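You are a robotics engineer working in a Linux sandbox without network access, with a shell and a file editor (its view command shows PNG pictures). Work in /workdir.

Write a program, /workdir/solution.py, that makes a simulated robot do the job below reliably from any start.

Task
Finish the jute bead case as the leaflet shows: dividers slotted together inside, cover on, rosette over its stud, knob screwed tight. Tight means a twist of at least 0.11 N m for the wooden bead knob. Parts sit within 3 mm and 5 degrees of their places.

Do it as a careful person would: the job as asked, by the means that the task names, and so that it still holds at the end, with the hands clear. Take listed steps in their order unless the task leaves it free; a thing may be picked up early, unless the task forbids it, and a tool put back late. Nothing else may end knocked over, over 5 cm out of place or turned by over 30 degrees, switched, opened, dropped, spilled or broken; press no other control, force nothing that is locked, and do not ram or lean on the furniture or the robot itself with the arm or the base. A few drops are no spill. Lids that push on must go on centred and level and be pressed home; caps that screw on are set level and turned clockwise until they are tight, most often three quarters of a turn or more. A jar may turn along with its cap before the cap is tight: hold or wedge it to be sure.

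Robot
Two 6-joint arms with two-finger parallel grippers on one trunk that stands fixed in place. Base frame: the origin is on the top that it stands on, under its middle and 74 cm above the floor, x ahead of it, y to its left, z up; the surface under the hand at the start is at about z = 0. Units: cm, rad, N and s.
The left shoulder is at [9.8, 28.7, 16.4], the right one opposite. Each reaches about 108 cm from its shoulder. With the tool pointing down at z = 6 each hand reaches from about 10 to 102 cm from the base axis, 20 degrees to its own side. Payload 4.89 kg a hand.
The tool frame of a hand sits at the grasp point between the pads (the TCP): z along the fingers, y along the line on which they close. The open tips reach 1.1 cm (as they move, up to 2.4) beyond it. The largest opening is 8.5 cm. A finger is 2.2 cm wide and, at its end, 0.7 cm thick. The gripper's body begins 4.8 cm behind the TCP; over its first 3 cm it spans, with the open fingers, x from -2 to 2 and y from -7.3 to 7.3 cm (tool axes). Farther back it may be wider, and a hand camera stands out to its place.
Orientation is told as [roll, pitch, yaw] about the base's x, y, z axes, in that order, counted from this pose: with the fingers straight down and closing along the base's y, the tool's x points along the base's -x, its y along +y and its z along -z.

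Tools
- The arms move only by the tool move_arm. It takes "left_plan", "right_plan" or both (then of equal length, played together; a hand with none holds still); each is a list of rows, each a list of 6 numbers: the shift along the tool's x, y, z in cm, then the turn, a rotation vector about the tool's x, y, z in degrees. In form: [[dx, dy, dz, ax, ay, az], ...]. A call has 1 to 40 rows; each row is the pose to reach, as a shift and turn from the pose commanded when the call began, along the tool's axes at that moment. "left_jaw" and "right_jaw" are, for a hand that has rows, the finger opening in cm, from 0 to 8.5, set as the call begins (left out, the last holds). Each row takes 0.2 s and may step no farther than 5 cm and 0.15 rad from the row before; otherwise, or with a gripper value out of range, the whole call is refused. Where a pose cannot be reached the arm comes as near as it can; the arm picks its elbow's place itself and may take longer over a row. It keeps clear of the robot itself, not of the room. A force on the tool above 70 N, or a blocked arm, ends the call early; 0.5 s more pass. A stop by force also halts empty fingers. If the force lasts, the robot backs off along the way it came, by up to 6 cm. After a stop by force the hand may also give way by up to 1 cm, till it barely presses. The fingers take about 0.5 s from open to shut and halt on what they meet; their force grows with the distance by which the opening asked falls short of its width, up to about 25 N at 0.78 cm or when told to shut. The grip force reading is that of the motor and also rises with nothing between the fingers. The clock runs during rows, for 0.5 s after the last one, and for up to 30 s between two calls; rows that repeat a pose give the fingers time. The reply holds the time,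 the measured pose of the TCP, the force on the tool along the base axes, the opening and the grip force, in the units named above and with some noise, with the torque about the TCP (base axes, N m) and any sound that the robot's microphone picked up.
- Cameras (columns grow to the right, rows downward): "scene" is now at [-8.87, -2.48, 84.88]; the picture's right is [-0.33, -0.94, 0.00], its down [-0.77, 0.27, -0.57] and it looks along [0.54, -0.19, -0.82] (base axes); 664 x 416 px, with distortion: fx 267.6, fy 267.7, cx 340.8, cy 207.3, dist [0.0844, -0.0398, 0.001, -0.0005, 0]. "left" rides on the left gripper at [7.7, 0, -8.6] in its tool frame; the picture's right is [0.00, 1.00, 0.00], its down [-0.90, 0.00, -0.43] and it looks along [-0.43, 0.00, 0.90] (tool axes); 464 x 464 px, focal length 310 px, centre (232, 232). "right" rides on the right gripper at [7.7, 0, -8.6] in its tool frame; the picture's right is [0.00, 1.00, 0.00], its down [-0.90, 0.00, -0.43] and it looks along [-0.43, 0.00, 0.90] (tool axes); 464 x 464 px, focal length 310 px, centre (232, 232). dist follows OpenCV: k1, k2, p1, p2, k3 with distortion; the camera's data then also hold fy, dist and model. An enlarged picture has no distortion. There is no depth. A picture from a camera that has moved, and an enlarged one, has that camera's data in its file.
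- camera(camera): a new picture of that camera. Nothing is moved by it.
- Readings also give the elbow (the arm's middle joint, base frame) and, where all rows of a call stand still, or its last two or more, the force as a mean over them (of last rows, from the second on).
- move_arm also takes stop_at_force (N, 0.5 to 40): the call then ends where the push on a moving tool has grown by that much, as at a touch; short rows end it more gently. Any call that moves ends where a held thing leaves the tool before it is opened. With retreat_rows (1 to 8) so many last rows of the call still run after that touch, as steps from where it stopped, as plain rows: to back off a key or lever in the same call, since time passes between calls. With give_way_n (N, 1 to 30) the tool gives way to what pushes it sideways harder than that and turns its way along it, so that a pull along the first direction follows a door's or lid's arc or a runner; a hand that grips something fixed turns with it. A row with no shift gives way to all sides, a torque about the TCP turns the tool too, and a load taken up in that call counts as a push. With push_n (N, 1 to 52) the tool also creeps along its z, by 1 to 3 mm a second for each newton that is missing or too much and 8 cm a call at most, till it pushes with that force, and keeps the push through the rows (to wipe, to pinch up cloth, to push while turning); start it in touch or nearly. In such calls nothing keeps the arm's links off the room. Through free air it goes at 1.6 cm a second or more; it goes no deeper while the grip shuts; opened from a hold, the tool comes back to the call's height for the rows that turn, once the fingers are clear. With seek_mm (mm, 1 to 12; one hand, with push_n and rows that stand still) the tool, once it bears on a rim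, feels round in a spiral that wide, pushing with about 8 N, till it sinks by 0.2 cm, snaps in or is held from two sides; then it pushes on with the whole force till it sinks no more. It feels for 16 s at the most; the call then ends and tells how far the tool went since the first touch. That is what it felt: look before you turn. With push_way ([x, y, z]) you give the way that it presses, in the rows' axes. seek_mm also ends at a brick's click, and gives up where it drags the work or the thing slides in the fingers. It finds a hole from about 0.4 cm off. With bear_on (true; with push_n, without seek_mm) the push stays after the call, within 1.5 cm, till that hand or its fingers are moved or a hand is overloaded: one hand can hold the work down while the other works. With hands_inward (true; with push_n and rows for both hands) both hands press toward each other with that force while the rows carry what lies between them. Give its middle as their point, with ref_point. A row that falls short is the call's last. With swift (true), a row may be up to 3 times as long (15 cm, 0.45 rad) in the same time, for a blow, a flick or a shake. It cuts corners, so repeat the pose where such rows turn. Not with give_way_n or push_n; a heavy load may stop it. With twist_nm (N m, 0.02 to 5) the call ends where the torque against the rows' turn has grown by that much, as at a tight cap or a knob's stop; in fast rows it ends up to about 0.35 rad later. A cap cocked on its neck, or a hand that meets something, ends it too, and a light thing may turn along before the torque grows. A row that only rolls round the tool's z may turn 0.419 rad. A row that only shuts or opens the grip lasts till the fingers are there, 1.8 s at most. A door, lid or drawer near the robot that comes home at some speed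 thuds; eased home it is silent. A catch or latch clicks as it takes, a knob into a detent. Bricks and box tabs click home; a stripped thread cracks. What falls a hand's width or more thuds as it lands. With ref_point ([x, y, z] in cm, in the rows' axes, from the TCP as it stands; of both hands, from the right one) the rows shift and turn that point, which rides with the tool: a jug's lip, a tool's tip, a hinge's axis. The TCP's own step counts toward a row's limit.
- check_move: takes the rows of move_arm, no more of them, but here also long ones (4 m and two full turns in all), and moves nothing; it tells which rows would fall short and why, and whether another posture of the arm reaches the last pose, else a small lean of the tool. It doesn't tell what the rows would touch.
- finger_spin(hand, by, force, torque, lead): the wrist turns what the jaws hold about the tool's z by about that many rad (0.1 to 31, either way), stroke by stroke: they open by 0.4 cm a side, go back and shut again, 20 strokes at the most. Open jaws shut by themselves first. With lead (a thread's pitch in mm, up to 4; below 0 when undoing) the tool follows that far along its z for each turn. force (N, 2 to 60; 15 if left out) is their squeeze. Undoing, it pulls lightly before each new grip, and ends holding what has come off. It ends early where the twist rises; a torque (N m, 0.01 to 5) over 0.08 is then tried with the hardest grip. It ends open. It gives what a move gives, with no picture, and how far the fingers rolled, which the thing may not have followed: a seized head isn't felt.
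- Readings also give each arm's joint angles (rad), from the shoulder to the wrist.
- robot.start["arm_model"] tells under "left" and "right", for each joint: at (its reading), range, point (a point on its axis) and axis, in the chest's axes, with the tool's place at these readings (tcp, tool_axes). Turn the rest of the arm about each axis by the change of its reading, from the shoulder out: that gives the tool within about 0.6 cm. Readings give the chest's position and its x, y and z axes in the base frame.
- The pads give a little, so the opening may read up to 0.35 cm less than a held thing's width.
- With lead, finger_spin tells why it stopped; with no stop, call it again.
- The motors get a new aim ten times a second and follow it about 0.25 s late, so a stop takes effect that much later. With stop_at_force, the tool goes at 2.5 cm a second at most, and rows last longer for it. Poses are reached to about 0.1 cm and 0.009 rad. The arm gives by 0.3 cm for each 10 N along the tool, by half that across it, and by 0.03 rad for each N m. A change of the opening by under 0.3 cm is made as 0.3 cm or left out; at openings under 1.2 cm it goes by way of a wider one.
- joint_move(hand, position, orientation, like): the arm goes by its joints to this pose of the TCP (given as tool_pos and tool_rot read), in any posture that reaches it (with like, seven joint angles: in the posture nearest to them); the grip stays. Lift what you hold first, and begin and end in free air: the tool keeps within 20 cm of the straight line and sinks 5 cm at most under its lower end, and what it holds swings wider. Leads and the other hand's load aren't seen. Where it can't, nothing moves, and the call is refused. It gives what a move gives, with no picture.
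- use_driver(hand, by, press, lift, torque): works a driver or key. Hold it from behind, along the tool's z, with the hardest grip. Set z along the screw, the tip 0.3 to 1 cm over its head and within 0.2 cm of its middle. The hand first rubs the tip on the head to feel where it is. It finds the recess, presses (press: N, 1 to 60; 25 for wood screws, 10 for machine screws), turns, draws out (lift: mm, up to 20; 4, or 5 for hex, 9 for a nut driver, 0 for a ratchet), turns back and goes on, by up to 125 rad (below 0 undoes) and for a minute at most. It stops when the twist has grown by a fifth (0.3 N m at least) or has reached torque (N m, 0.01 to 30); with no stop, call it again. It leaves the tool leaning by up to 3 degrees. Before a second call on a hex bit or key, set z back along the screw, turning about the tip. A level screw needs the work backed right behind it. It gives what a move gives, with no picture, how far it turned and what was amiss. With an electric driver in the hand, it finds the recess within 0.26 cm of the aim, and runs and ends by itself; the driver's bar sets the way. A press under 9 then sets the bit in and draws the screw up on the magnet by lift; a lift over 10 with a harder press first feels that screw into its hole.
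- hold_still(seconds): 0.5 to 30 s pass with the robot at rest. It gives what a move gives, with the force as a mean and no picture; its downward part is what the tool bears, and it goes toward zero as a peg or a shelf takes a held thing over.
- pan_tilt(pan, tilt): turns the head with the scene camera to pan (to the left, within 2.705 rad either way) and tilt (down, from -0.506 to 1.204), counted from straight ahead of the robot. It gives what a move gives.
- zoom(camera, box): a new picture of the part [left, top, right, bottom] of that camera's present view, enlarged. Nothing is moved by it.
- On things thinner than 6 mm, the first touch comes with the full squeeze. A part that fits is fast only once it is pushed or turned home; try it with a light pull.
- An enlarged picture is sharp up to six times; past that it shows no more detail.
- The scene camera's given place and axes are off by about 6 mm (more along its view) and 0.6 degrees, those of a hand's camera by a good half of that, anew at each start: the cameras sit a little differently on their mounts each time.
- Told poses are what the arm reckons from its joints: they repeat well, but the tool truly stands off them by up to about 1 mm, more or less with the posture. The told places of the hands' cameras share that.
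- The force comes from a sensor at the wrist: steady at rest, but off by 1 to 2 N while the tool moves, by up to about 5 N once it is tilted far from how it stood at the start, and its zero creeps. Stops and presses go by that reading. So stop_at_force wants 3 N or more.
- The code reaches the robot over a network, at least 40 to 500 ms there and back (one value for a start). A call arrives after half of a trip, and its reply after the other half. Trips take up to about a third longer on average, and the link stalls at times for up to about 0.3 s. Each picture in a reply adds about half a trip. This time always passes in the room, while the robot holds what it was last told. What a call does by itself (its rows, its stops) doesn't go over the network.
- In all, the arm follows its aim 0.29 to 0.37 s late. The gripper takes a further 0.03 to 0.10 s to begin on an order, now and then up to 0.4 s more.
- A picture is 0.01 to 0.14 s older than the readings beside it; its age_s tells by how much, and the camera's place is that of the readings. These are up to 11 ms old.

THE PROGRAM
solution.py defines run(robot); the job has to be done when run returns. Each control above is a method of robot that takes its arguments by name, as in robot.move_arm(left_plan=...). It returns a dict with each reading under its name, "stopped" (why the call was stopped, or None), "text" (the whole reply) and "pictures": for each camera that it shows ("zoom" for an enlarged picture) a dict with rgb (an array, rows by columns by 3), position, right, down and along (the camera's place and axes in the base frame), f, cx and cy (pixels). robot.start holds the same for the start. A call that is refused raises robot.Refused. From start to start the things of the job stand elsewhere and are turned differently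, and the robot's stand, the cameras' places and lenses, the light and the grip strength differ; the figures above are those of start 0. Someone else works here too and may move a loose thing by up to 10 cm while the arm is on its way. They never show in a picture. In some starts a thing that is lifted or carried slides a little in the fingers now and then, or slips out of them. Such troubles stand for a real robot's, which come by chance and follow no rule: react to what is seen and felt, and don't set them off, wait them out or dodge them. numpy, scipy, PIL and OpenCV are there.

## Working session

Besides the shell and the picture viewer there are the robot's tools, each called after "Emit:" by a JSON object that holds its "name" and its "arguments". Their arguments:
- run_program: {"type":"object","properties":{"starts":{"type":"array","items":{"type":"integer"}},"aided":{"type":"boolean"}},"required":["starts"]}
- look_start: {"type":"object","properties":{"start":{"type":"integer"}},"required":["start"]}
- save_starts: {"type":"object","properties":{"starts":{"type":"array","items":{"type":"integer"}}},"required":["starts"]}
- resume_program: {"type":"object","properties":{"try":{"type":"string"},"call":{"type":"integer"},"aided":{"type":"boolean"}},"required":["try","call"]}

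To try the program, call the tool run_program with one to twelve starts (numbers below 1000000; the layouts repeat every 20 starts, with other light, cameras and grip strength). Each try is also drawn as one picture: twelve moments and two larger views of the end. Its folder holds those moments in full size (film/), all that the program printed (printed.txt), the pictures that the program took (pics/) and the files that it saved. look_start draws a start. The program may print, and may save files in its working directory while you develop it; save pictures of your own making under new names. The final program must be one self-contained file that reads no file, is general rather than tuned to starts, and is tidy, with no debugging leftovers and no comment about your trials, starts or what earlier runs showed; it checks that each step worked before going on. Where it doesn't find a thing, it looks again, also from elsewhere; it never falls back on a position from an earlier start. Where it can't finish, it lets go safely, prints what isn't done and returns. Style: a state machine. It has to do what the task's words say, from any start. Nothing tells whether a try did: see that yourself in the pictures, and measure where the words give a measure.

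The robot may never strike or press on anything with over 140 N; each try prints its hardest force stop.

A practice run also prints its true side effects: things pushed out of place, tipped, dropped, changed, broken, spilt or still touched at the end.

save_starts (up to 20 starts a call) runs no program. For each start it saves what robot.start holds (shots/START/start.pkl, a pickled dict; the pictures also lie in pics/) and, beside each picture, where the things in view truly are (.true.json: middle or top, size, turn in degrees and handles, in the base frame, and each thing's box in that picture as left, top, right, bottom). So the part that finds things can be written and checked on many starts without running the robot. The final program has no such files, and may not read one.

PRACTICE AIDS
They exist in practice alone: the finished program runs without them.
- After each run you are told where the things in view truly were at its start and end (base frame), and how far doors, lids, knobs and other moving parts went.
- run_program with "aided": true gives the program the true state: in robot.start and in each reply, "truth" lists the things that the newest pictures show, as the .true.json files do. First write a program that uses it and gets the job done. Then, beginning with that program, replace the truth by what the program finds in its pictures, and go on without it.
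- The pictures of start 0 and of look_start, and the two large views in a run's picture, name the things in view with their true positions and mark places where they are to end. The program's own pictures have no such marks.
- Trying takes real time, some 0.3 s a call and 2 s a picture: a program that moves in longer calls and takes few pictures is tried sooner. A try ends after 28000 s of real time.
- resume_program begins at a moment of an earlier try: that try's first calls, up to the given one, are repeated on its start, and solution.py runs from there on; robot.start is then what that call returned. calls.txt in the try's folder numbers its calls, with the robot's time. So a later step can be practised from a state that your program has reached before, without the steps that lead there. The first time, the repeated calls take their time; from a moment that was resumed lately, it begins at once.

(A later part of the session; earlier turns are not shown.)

View /workdir/pics/sheet0.png

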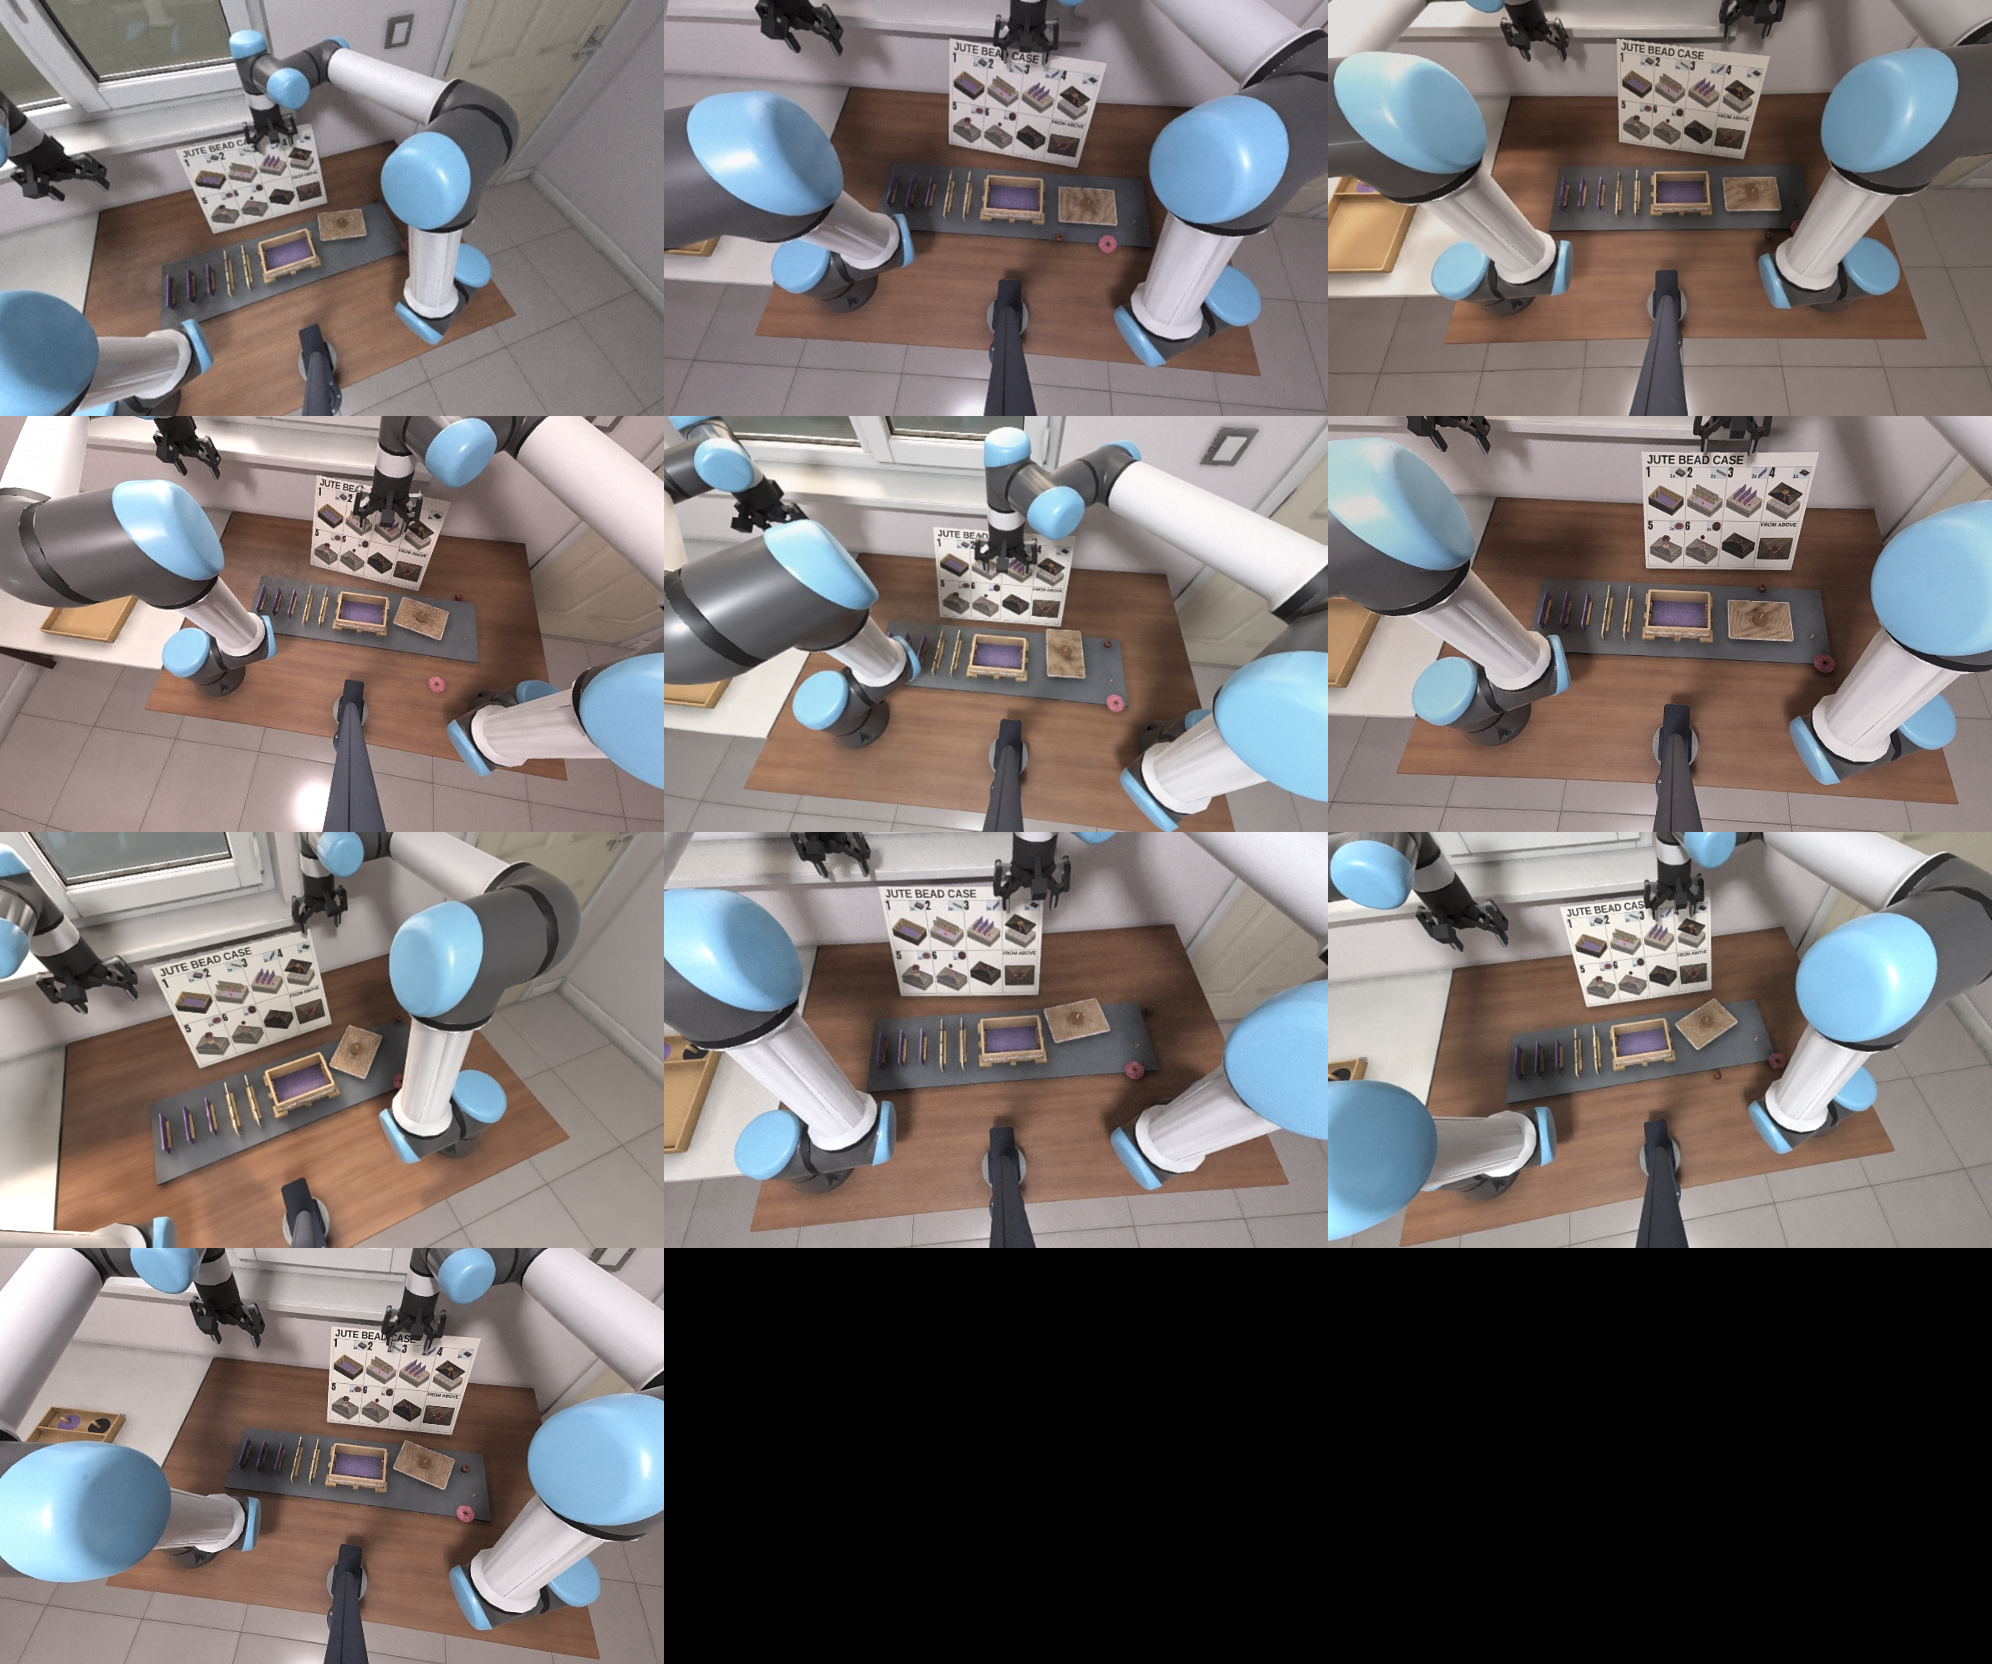

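View /workdir/pics/sheet1.png

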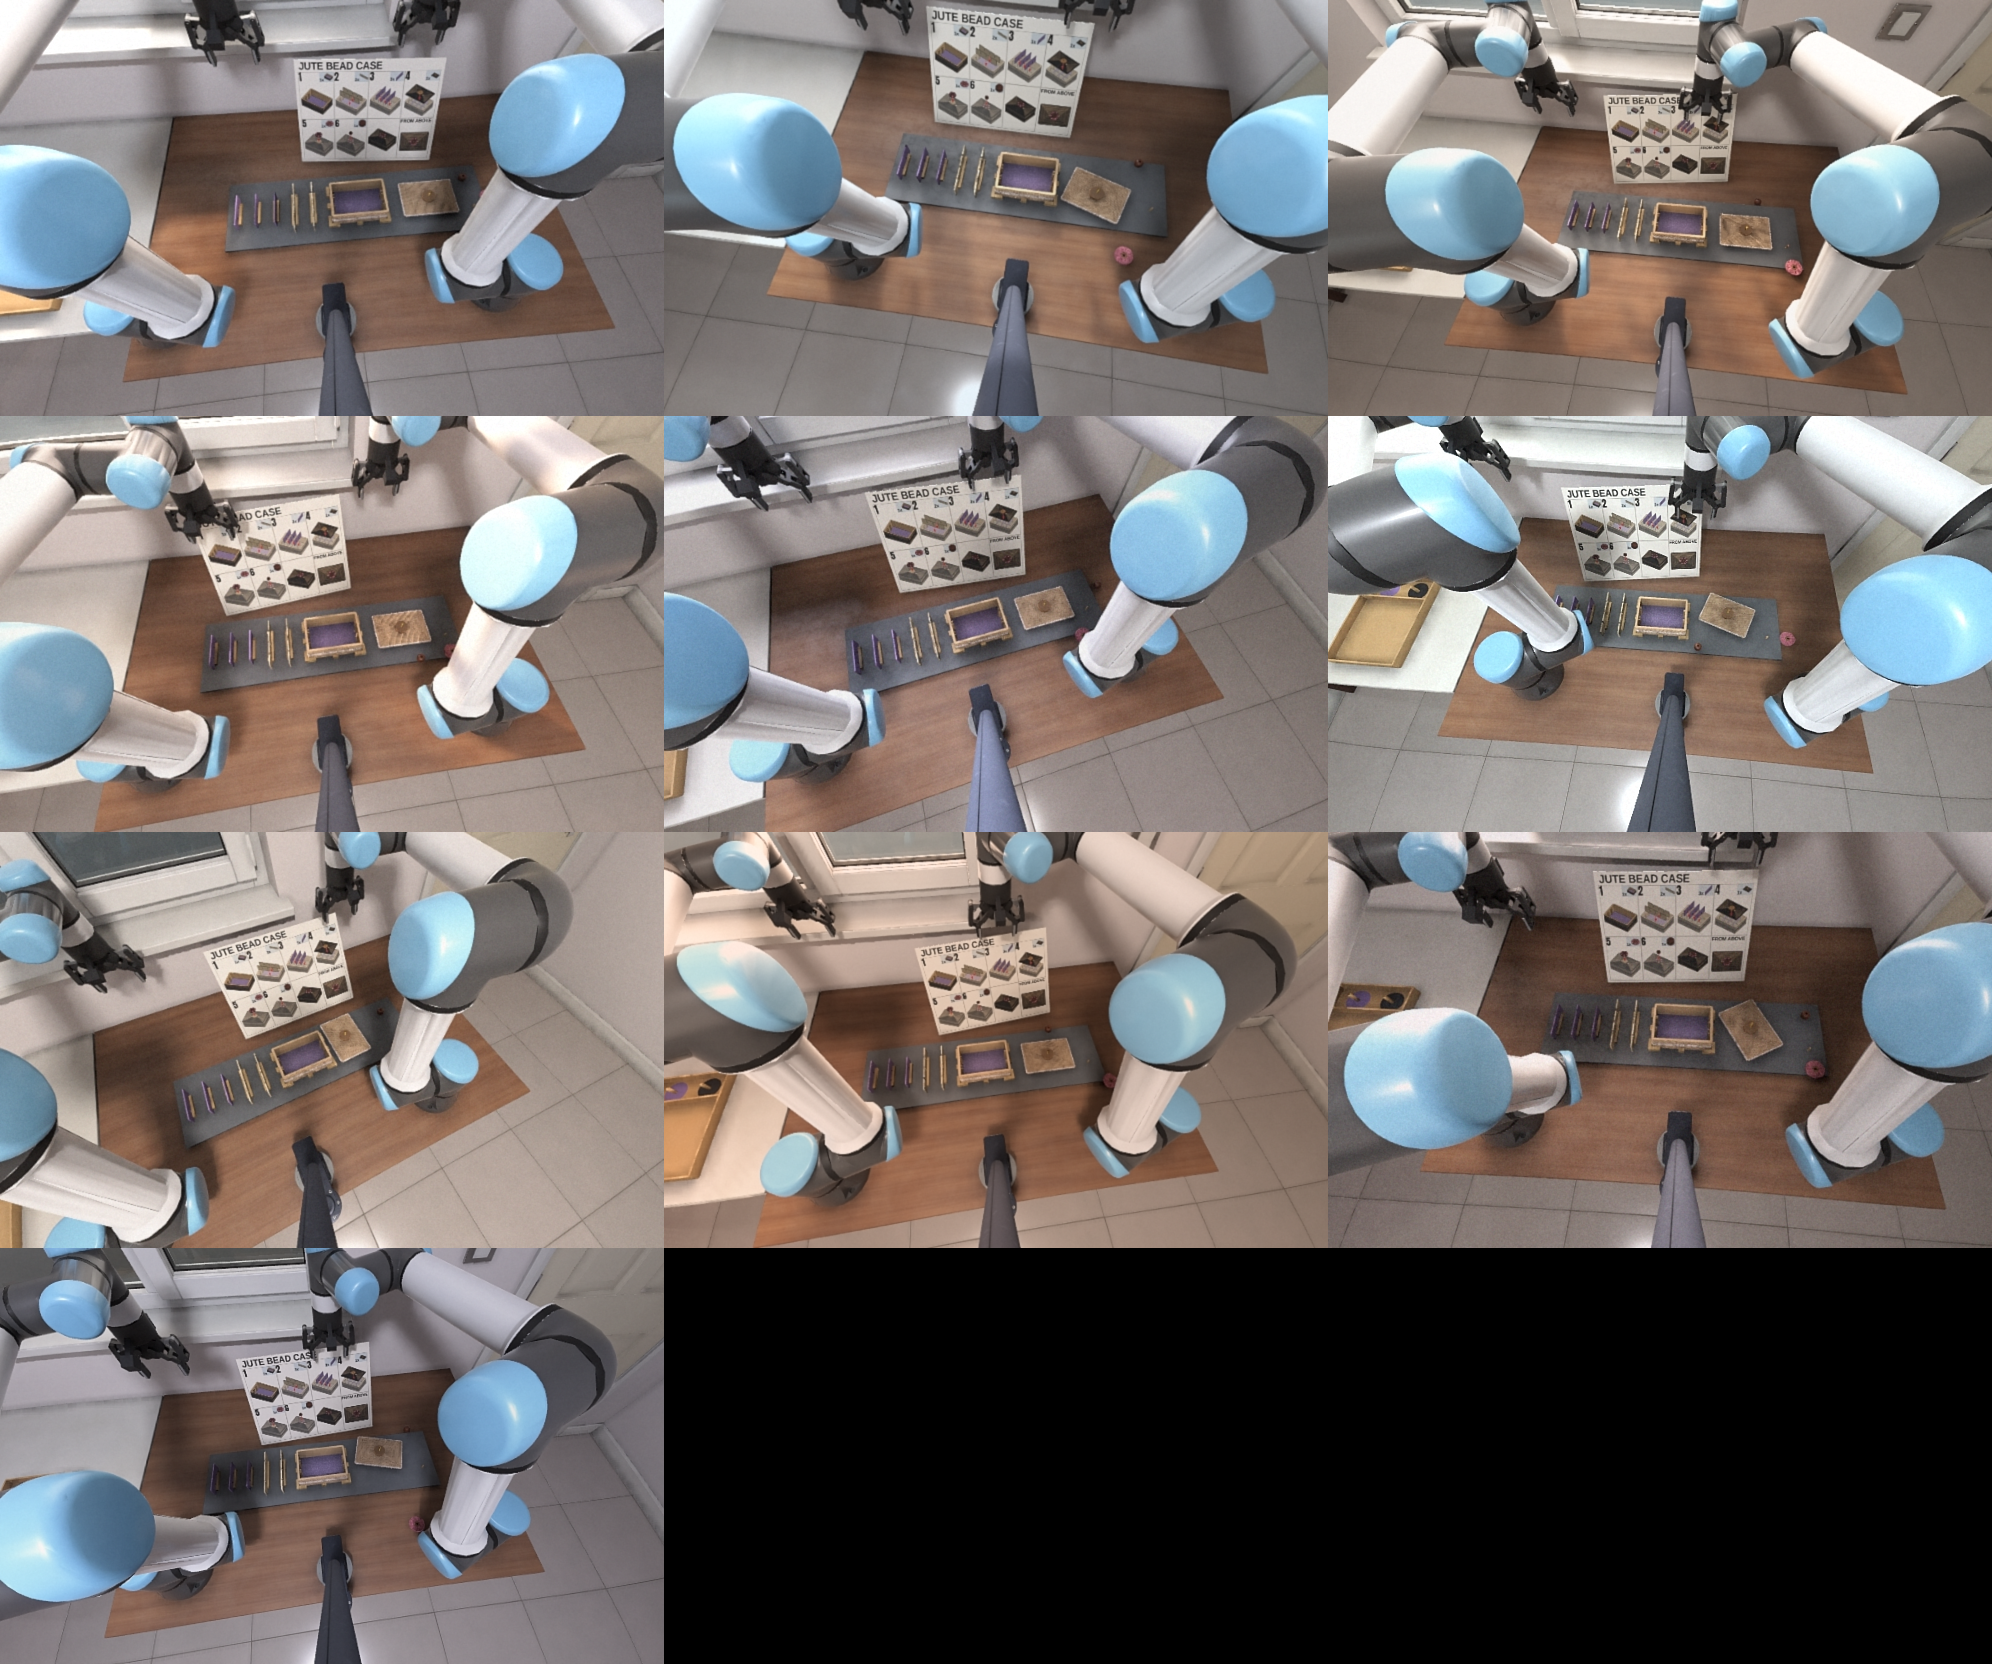

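```bash
mkdir -p /workdir/dev; cd /workdir; cat > dev/base.py <<'EOF'
import numpy as np, cv2, pickle, math
from scipy.spatial.transform import Rotation as Rot
DOWN = np.diag([-1.0, 1.0, -1.0])
def rot_of(rpy): return Rot.from_euler('xyz', rpy).as_matrix() @ DOWN
def pose(r, h): return np.array(r[h+'_tool_pos'], float), rot_of(r[h+'_tool_rot'])
def yawR(deg): return rot_of([0,0,math.radians(deg)])
class B:
    def __init__(s, robot):
        s.robot=robot; s.r=robot.start; s.n=0
    def rows(s,h,p,R,step=4.5,turn=0.14):
        p0,R0=pose(s.r,h)
        d=R0.T@(np.array(p,float)-p0); rv=Rot.from_matrix(R0.T@R).as_rotvec()
        n=max(1,int(np.ceil(max(np.linalg.norm(d)/step,np.linalg.norm(rv)/turn))))
        return [list(d*k/n)+list(np.degrees(rv)*k/n) for k in range(1,n+1)]
    def go(s,h,p,R,jaw=None,step=4.5,hold=1,**kw):
        rows=s.rows(h,p,R,step); rows+= [rows[-1]]*hold
        a={h+'_plan':[[float(x) for x in r] for r in rows]}
        if jaw is not None: a[h+'_jaw']=jaw
        s.r=s.robot.move_arm(**a,**kw)
        q,Q=pose(s.r,h)
        print('go',h,np.round(p,2),'->',q,'err',np.round(np.degrees(Rot.from_matrix(Q@R.T).as_rotvec()),2),'F',s.r[h+'_wrist_force'],'T',s.r[h+'_torque'],'w',s.r[h+'_gripper_width'],s.r[h+'_grasp_force'],s.r['stopped'],'t',s.r['t'], list(s.r.get('pictures',{})))
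        return s.r
    def cam(s,c): 
        r=s.robot.camera(camera=c); return r['pictures'][c]
    def zoom(s,c,box):
        r=s.robot.zoom(camera=c,box=[int(round(x)) for x in box]); return r['pictures']['zoom']
def proj(pic,P):
    d=np.asarray(P,float)-pic['position']
    z=d@pic['along']
    return np.stack([pic['cx']+pic['f']*(d@pic['right'])/z, pic['cy']+pic.get('fy',pic['f'])*(d@pic['down'])/z],-1)
EOF
cat > dev/ex1.py <<'EOF'
def run(robot):
    b=B(robot)
    print(robot.start.get('truth'))
    b.go('right',[45,-25,32],yawR(0))
    print(b.r['text'])
    print({k:type(v) for k,v in b.r.items()})
    r=robot.zoom(camera='scene',box=[280,35,450,170]); print(r['text'], r.keys(), {k:(v if k!='rgb' else v.shape) for k,v in r['pictures']['zoom'].items()})
    b.zoom('scene',[285,50,365,110]); b.zoom('scene',[360,55,445,115]); b.zoom('scene',[280,105,365,165]); b.zoom('scene',[355,110,440,170])
    b.zoom('scene',[310,165,390,230]); b.zoom('scene',[210,160,320,230]); b.zoom('scene',[380,175,470,260])
    b.go('left',[34,22,14],yawR(0)); b.cam('left')
    b.go('left',[32.5,19,12],yawR(90)); b.cam('left')
    b.go('left',[32.5,14,9],yawR(90)); b.cam('left')
    b.go('left',[32.5,30,9],yawR(90)); b.cam('left')
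    b.go('left',[32.5,35,20],yawR(0))
    b.go('right',[35,0.5,16],yawR(0)); b.cam('right')
    b.go('right',[32.5,0.5,12],yawR(90)); b.cam('right')
    b.go('right',[34,-21,11],yawR(0)); b.cam('right')
    b.zoom('right',[150,130,310,290])
    b.go('right',[21.7,-12.9,8],yawR(0)); b.cam('right')
    b.zoom('right',[172,170,292,290])
    b.go('right',[21.3,-26.3,8],yawR(0)); b.cam('right')
    b.zoom('right',[152,150,312,310])
    print(b.r['text'])
EOF
cat dev/base.py dev/ex1.py > solution.py
```

```text
(no output)
```

Emit:
{"name": "run_program", "arguments": {"starts": [1], "aided": true}}

```text
start 1: the program ran to its end; ended at 32 s after 31 calls; force stops 0; side effects: none; picture: runs/003_start1/film.png
truly, at the start (base frame, cm): long card divider middle [32.5, 14.0, 2.8], turned 0.0 degrees; long card divider middle [32.5, 19.5, 2.8], turned 0.0 degrees; short card divider middle [32.5, 25.0, 2.8], turned 0.0 degrees; short card divider middle [32.5, 30.5, 2.8], turned 0.0 degrees; short card divider middle [32.5, 36.0, 2.8], turned 0.0 degrees; bead case cover middle [32.5, -21.0, 3.2], turned -90.0 degrees; pierced rosette middle [21.3, -26.3, 1.3], turned -94.0 degrees; wooden bead knob middle [21.7, -12.9, 1.9], turned 97.0 degrees; bead case leaflet middle [58.9, 0.6, 13.3], turned -98.0 degrees; jute bead case middle [32.5, 0.5, 3.5], turned -90.0 degrees; project board middle [32.5, 0.5, 1.4], turned -90.0 degrees
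truly, at the end (base frame, cm): long card divider middle [32.5, 14.0, 2.8], turned 0.0 degrees; long card divider middle [32.5, 19.5, 2.8], turned 0.0 degrees; short card divider middle [32.5, 25.0, 2.8], turned 0.0 degrees; short card divider middle [32.5, 30.5, 2.8], turned 0.0 degrees; short card divider middle [32.5, 36.0, 2.8], turned 0.0 degrees; bead case cover middle [32.5, -21.0, 3.2], turned -90.0 degrees; pierced rosette middle [21.3, -26.3, 1.3], turned -94.0 degrees; wooden bead knob middle [21.7, -12.9, 1.9], turned 97.0 degrees; jute bead case middle [32.5, 0.5, 3.5], turned -90.0 degrees; project board middle [32.5, 0.5, 1.4], turned -90.0 degrees; bead case leaflet middle [58.9, 0.6, 13.3], turned -98.0 degrees
.9976,  0.    ]), 'down': array([-0.9013, -0.0622, -0.4288]), 'along': array([ 0.4277,  0.0295, -0.9034]), 'f': 981.5, 'cx': 257.0, 'cy': 531.3, 'age_s': 0.024, 'rgb': (415, 664, 3)}
go left [34 22 14] -> [33.99 22.06 14.09] err [0.   0.   0.11] F [0.2, 0.7, 0.0] T [-0.11, 0.02, 0.0] w 8.53 0.1 None t 6.9 []
go left [32.5 19.  12. ] -> [32.53 18.93 11.89] err [ 0.    0.11 -0.22] F [-0.2, 1.0, -0.1] T [-0.12, -0.01, 0.0] w 8.53 0.0 None t 10.5 []
go left [32.5 14.   9. ] -> [32.46 14.05  9.  ] err [0.11 0.11 0.18] F [0.0, 0.5, 0.0] T [-0.08, 0.0, 0.0] w 8.53 0.1 None t 12.1 []
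go left [32.5 30.   9. ] -> [32.57 30.    9.06] err [-0.17 -0.52 -0.22] F [0.3, 0.4, 0.0] T [-0.07, 0.03, 0.0] w 8.53 0.0 None t 14.1 []
go left [32.5 35.  20. ] -> [32.51 34.96 20.01] err [0.11 0.23 0.11] F [0.2, 0.9, -0.5] T [-0.12, 0.02, 0.0] w 8.53 0.0 None t 17.7 []
go right [35.   0.5 16. ] -> [35.09  0.5  16.  ] err [-0.11 -0.    0.11] F [-0.5, -0.1, 0.2] T [0.0, -0.09, 0.01] w 8.53 0.0 None t 20.2 []
go right [32.5  0.5 12. ] -> [32.51  0.54 11.99] err [-0.11  0.   -0.27] F [0.6, 0.6, 0.1] T [-0.09, 0.09, 0.01] w 8.53 0.0 None t 23.9 []
go right [ 34 -21  11] -> [ 33.99 -20.99  10.9 ] err [ 0.   -0.23  0.  ] F [0.1, 0.6, 0.1] T [-0.08, 0.04, 0.0] w 8.53 0.1 None t 27.5 []
go right [ 21.7 -12.9   8. ] -> [ 21.65 -12.92   8.13] err [ 0.23  0.17 -0.  ] F [0.0, 0.3, 0.0] T [-0.05, 0.01, 0.01] w 8.53 0.1 None t 29.8 []
go right [ 21.3 -26.3   8. ] -> [ 21.36 -25.28   8.  ] err [0.34 0.11 0.11] F [-0.2, 1.1, 0.4] T [-0.17, -0.03, 0.0] w 8.53 0.1 None t 31.6 []
t: 31.6
left_tool_pos: [32.52, 34.97, 19.98]
left_tool_rot: [0.002, 0.004, 0.004]
left_wrist_force: [0.0, 0.8, -0.3]
left_torque: [-0.11, -0.01, -0.01]
left_gripper_width: 8.53
left_grasp_force: 0.1
left_joint angles: [-0.25, -0.616, 0.0, 2.363, 1.744, 1.573, -0.246]
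left_elbow: [-17.58, 35.31, 51.1]
right_tool_pos: [21.36, -25.28, 8.0]
right_tool_rot: [0.006, 0.002, 0.002]
right_wrist_force: [-0.2, 1.1, 0.4]
right_torque: [-0.17, -0.03, 0.0]
right_gripper_width: 8.53
right_grasp_force: 0.1
right_joint angles: [0.19, -0.691, 0.0, 2.709, 2.016, 1.566, 0.187]
right_elbow: [-20.7, -46.41, 49.19]
right hand out of reach, approached as far as the arm can: row 3 (row 3: the arm would meet the robot's body; short by 1.0 cm and 0.0 rad)
right joints allow a turn about the tool's z of: [2.793, -3.142]
chest position: [0.0, -0.0, 16.41]
chest axes: [[1.0, -0.0002, 0.0], [0.0002, 1.0, 0.0], [0.0, 0.0, 1.0]]
head pan, tilt: [0.07, 1.127]
```

```bash
cd /workdir; ls runs/003_start1 runs/003_start1/pics; cat runs/003_start1/calls.txt | cut -c1-200; head -c 5000 runs/003_start1/printed.txt
```

```text
runs/003_start1:
calls.txt
film
film.png
pics
printed.txt
solution.py

runs/003_start1/pics:
000_left.json
000_left.png
000_right.json
000_right.png
000_scene.json
000_scene.png
002_zoom.json
002_zoom.png
003_zoom.json
003_zoom.png
004_zoom.json
004_zoom.png
005_zoom.json
005_zoom.png
006_zoom.json
006_zoom.png
007_zoom.json
007_zoom.png
008_zoom.json
008_zoom.png
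009_zoom.json
009_zoom.png
012_left.json
012_left.png
014_left.json
014_left.png
017_left.json
017_left.png
019_left.json
019_left.png
023_right.json
023_right.png
026_right.json
026_right.png
028_right.json
028_right.png
029_zoom.json
029_zoom.png
032_right.json
032_right.png
033_zoom.json
033_zoom.png
035_right.json
035_right.png
036_zoom.json
036_zoom.png
1 2.4 s move_arm
2 2.5 s zoom
3 2.8 s zoom
4 3.0 s zoom
5 3.2 s zoom
6 3.5 s zoom
7 3.7 s zoom
8 4.0 s zoom
9 4.2 s zoom
10 6.9 s move_arm
11 7.0 s camera
12 10.5 s move_arm
13 10.6 s camera
14 12.1 s move_arm
15 12.2 s camera
16 14.1 s move_arm
17 14.2 s camera
18 17.7 s move_arm
19 20.2 s move_arm
20 20.4 s camera
21 23.9 s move_arm
22 24.1 s camera
23 27.5 s move_arm
24 27.7 s camera
25 27.9 s zoom
26 29.8 s move_arm
27 30.0 s camera
28 30.2 s zoom
29 31.6 s move_arm
30 31.8 s camera
31 32.0 s zoom
[{'name': 'long card divider', 'centre': [32.5, 14.0, 2.8], 'size': [14.8, 0.3, 3.8], 'yaw': 0.0, 'tilt': 0, 'foot_top_z': [0.9, 4.7]}, {'name': 'long card divider', 'centre': [32.5, 19.5, 2.8], 'size': [14.8, 0.3, 3.8], 'yaw': 0.0, 'tilt': 0, 'foot_top_z': [0.9, 4.7]}, {'name': 'short card divider', 'centre': [32.5, 25.0, 2.8], 'size': [9.8, 0.3, 3.8], 'yaw': 0.0, 'tilt': 0, 'foot_top_z': [0.9, 4.7]}, {'name': 'short card divider', 'centre': [32.5, 30.5, 2.8], 'size': [9.8, 0.3, 3.8], 'yaw': 0.0, 'tilt': 0, 'foot_top_z': [0.9, 4.7]}, {'name': 'short card divider', 'centre': [32.5, 36.0, 2.8], 'size': [9.8, 0.3, 3.8], 'yaw': 0.0, 'tilt': 0, 'foot_top_z': [0.9, 4.7]}, {'name': 'bead case cover', 'centre': [32.5, -21.0, 3.2], 'size': [16.4, 11.4, 4.6], 'yaw': -90.0, 'tilt': 0, 'foot_top_z': [0.9, 5.5]}, {'name': 'pierced rosette', 'centre': [21.3, -26.3, 1.3], 'size': [4.8, 4.8, 0.9], 'yaw': -94.0, 'tilt': 22, 'foot_top_z':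 [-0.1, 2.7]}, {'name': 'wooden bead knob', 'centre': [21.7, -12.9, 1.9], 'size': [2.4, 2.3, 2.0], 'yaw': 97.0, 'tilt': 0, 'foot_top_z': [0.9, 2.9]}, {'name': 'bead case leaflet', 'centre': [58.9, 0.6, 13.3], 'size': [42.0, 19.3, 26.5], 'yaw': -98.0, 'tilt': 0, 'foot_top_z': [0.0, 26.5]}, {'name': 'jute bead case', 'centre': [32.5, 0.5, 3.5], 'size': [16.4, 11.4, 5.2], 'yaw': -90.0, 'tilt': 0, 'foot_top_z': [0.9, 6.1]}, {'name': 'project board', 'centre': [32.5, 0.5, 1.4], 'size': [78.0, 22.0, 2.7], 'yaw': -90.0, 'tilt': 0, 'foot_top_z': [0.0, 2.7]}]
go right [ 45 -25  32] -> [ 44.92 -25.    32.02] err [ 0.11 -0.11  0.11] F [0.1, 0.6, -0.6] T [-0.09, 0.03, 0.01] w 8.53 0.0 None t 2.4 []
t: 2.4
left_tool_pos: [50.25, 46.38, 34.42]
left_tool_rot: [0.0, 0.0, 0.0]
left_wrist_force: [0.4, 0.3, 0.1]
left_torque: [-0.05, 0.05, 0.01]
left_gripper_width: 8.53
left_grasp_force: 0.1
left_joint angles: [-0.405, -0.161, 0.0, 1.724, 1.564, 1.571, -0.405]
left_elbow: [-0.01, 38.7, 58.39]
right_tool_pos: [44.92, -25.0, 32.02]
right_tool_rot: [0.002, -0.002, 0.002]
right_wrist_force: [0.1, 0.6, -0.6]
right_torque: [-0.09, 0.03, 0.01]
right_gripper_width: 8.53
right_grasp_force: 0.0
right_joint angles: [0.089, -0.211, 0.0, 1.826, 1.616, 1.569, 0.089]
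right_elbow: [-2.9, -42.1, 58.01]
right joints allow a turn about the tool's z of: [2.967, -3.142]
chest position: [0.0, -0.0, 16.41]
chest axes: [[1.0, -0.0001, 0.0], [0.0001, 1.0, 0.0], [0.0, 0.0, 1.0]]
head pan, tilt: [0.07, 1.127]
{'stopped': <class 'NoneType'>, 'text': <class 'str'>, 't': <class 'float'>, 'left_tool_pos': <class 'list'>, 'left_tool_rot': <class 'list'>, 'left_wrist_force': <class 'list'>, 'left_torque': <class 'list'>, 'left_gripper_width': <class 'float'>, 'left_grasp_force': <class 'float'>, 'left_joint angles': <class 'list'>, 'left_elbow': <class 'list'>, 'right_tool_pos': <class 'list'>, 'right_tool_rot': <class 'list'>, 'right_wrist_force': <class 'list'>, 'right_torque': <class 'list'>, 'right_gripper_width': <class 'float'>, 'right_grasp_force': <class 'float'>, 'right_joint angles': <class 'list'>, 'right_elbow': <class 'list'>, "right joints allow a turn about the tool's z of": <class 'list'>, 'chest position': <class 'list'>, 'chest axes': <class 'list'>, 'head pan, tilt': <class 'list'>, 'truth': <class 'list'>, 'pictures': <class 'dict'>}
3.15 times; it has an f, cx and cy of its own dict_keys(['stopped', 'text', '3.15 times; it has an f, cx and cy of its own', 'truth', 'pictures']) {'position': array([-9.65,  0.44, 83.71]), 'right': array([ 0.0689, -0.9976,  0.    ]), 'down': array([-0.9013, -0.0622, -0.4288]), 'along': array([ 0.4277,  0.0295, -0.9034]), 'f': 981.5, 'cx': 257.0, 'cy': 531.3, 'age_s': 0.024, 'rgb': (415, 664, 3)}
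go left [34 22 14] -> [33.99 22.06 14.09] err [0.   0.   0.11] F [0.2, 0.7, 0.0] T [-0.11, 0.02, 0.0] w 8.53 0.1 None t 6.9 []
go left [32.5 19.  12. ] -> [32.53 18.93 11.89] err [ 0.    0.11 -0.22] F [-0.2, 1.0, -0.1] T [-0.12, -0.01, 0.0] w 8.53 0.0 None t 10.5 []
go left [32.5 14.   9. ] -> [32.46 14.05  9.  ] err [0.11 0.11 0.18] F [0.0, 0.5, 0.0] T [-0.08, 0.0, 0.0] w 8.53 0.1 None t 12.1 []
go left [32.5 30.   9. ] -> [32.57 30.    9.06] err [-0.17 -0.52 -0.22] F [0.3, 0.4, 0.0] T [-0.07, 0.03, 0.0] w 8.53 0.0 None t 14.1 []
go left [32.5 35.  20. ] -> [32.51 34.96 20.01] err [0.11 0.23 0.11] F [0.2, 0.9, -0.5] T [-0.12, 0.02, 0.0] w 8.53 0.0 None t 17.7 []
go right [35.   0.5 16. ] -> [35.09  0.5  16.  ] err [-0.11 -0.    0.11] F [-0.5, -0.1, 0.2] T [0.0, -0.09, 0.01] w 8.53 0.0 None t 20.2 []
go right [32.5  0.5 12. ] -> [32.51  0.54 11.99] err [-0.11  0.   -0.27] F [0.6, 0.6, 0.1] T [-0.09, 0.09, 0.01] w 8.53 0.0 None t 23.9 []
go right [ 34 -21  11] -> [ 33.99 -20.99  10.9 ] err [ 0.   -0.23  0.  ] F [0.1, 0.6, 0.1] T [-0.08, 0.04, 0.0] w 8.53 0.1 None t 27.5 []
go right [ 21.7 -12.9   8. ] -> [ 21.65 -12.92   8.13] err [ 0.23  0.17 -0.  ] F [0.0, 0.3, 0.0] T [-0.05, 0.01, 0.01] w 8.53 0.1 None t 29.8 []
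go right [ 21.3 -26.3   8. ] -> [ 21.36 -25.28   8.  ] err [0.34 0.11 0.11] F [-0.2, 1.1
```

```bash
cd /workdir; cat > dev/sheet.py <<'EOF'
import sys
from PIL import Image, ImageDraw
def sheet(files,out,cols=3,size=None):
    ims=[Image.open(f).convert('RGB') for f in files]
    if size: ims=[im.resize((size,int(im.height*size/im.width)),Image.LANCZOS) for im in ims]
    w=max(i.width for i in ims); h=max(i.height for i in ims)
    rows=(len(ims)+cols-1)//cols
    S=Image.new('RGB',(w*min(cols,len(ims)),h*rows))
    for k,(im,f) in enumerate(zip(ims,files)):
        ImageDraw.Draw(im).text((3,3),f.split('/')[-1],fill=(0,255,0))
        S.paste(im,((k%cols)*w,(k//cols)*h))
    S.save(out)
if __name__=='__main__':
    sheet(sys.argv[4:],sys.argv[1],int(sys.argv[2]),int(sys.argv[3]) or None)
EOF
P=runs/003_start1/pics; python3 dev/sheet.py pics/a.png 2 0 $P/00[3-6]_zoom.png; python3 dev/sheet.py pics/b.png 3 0 $P/00[7-9]_zoom.png;  python3 dev/sheet.py pics/c.png 3 0 $P/01*_left.png $P/02[36]_right.png; python3 dev/sheet.py pics/d.png 3 0 $P/028*png $P/03[25]_right.png $P/029_zoom.png $P/03*_zoom.png
```

```text
(no output)
```

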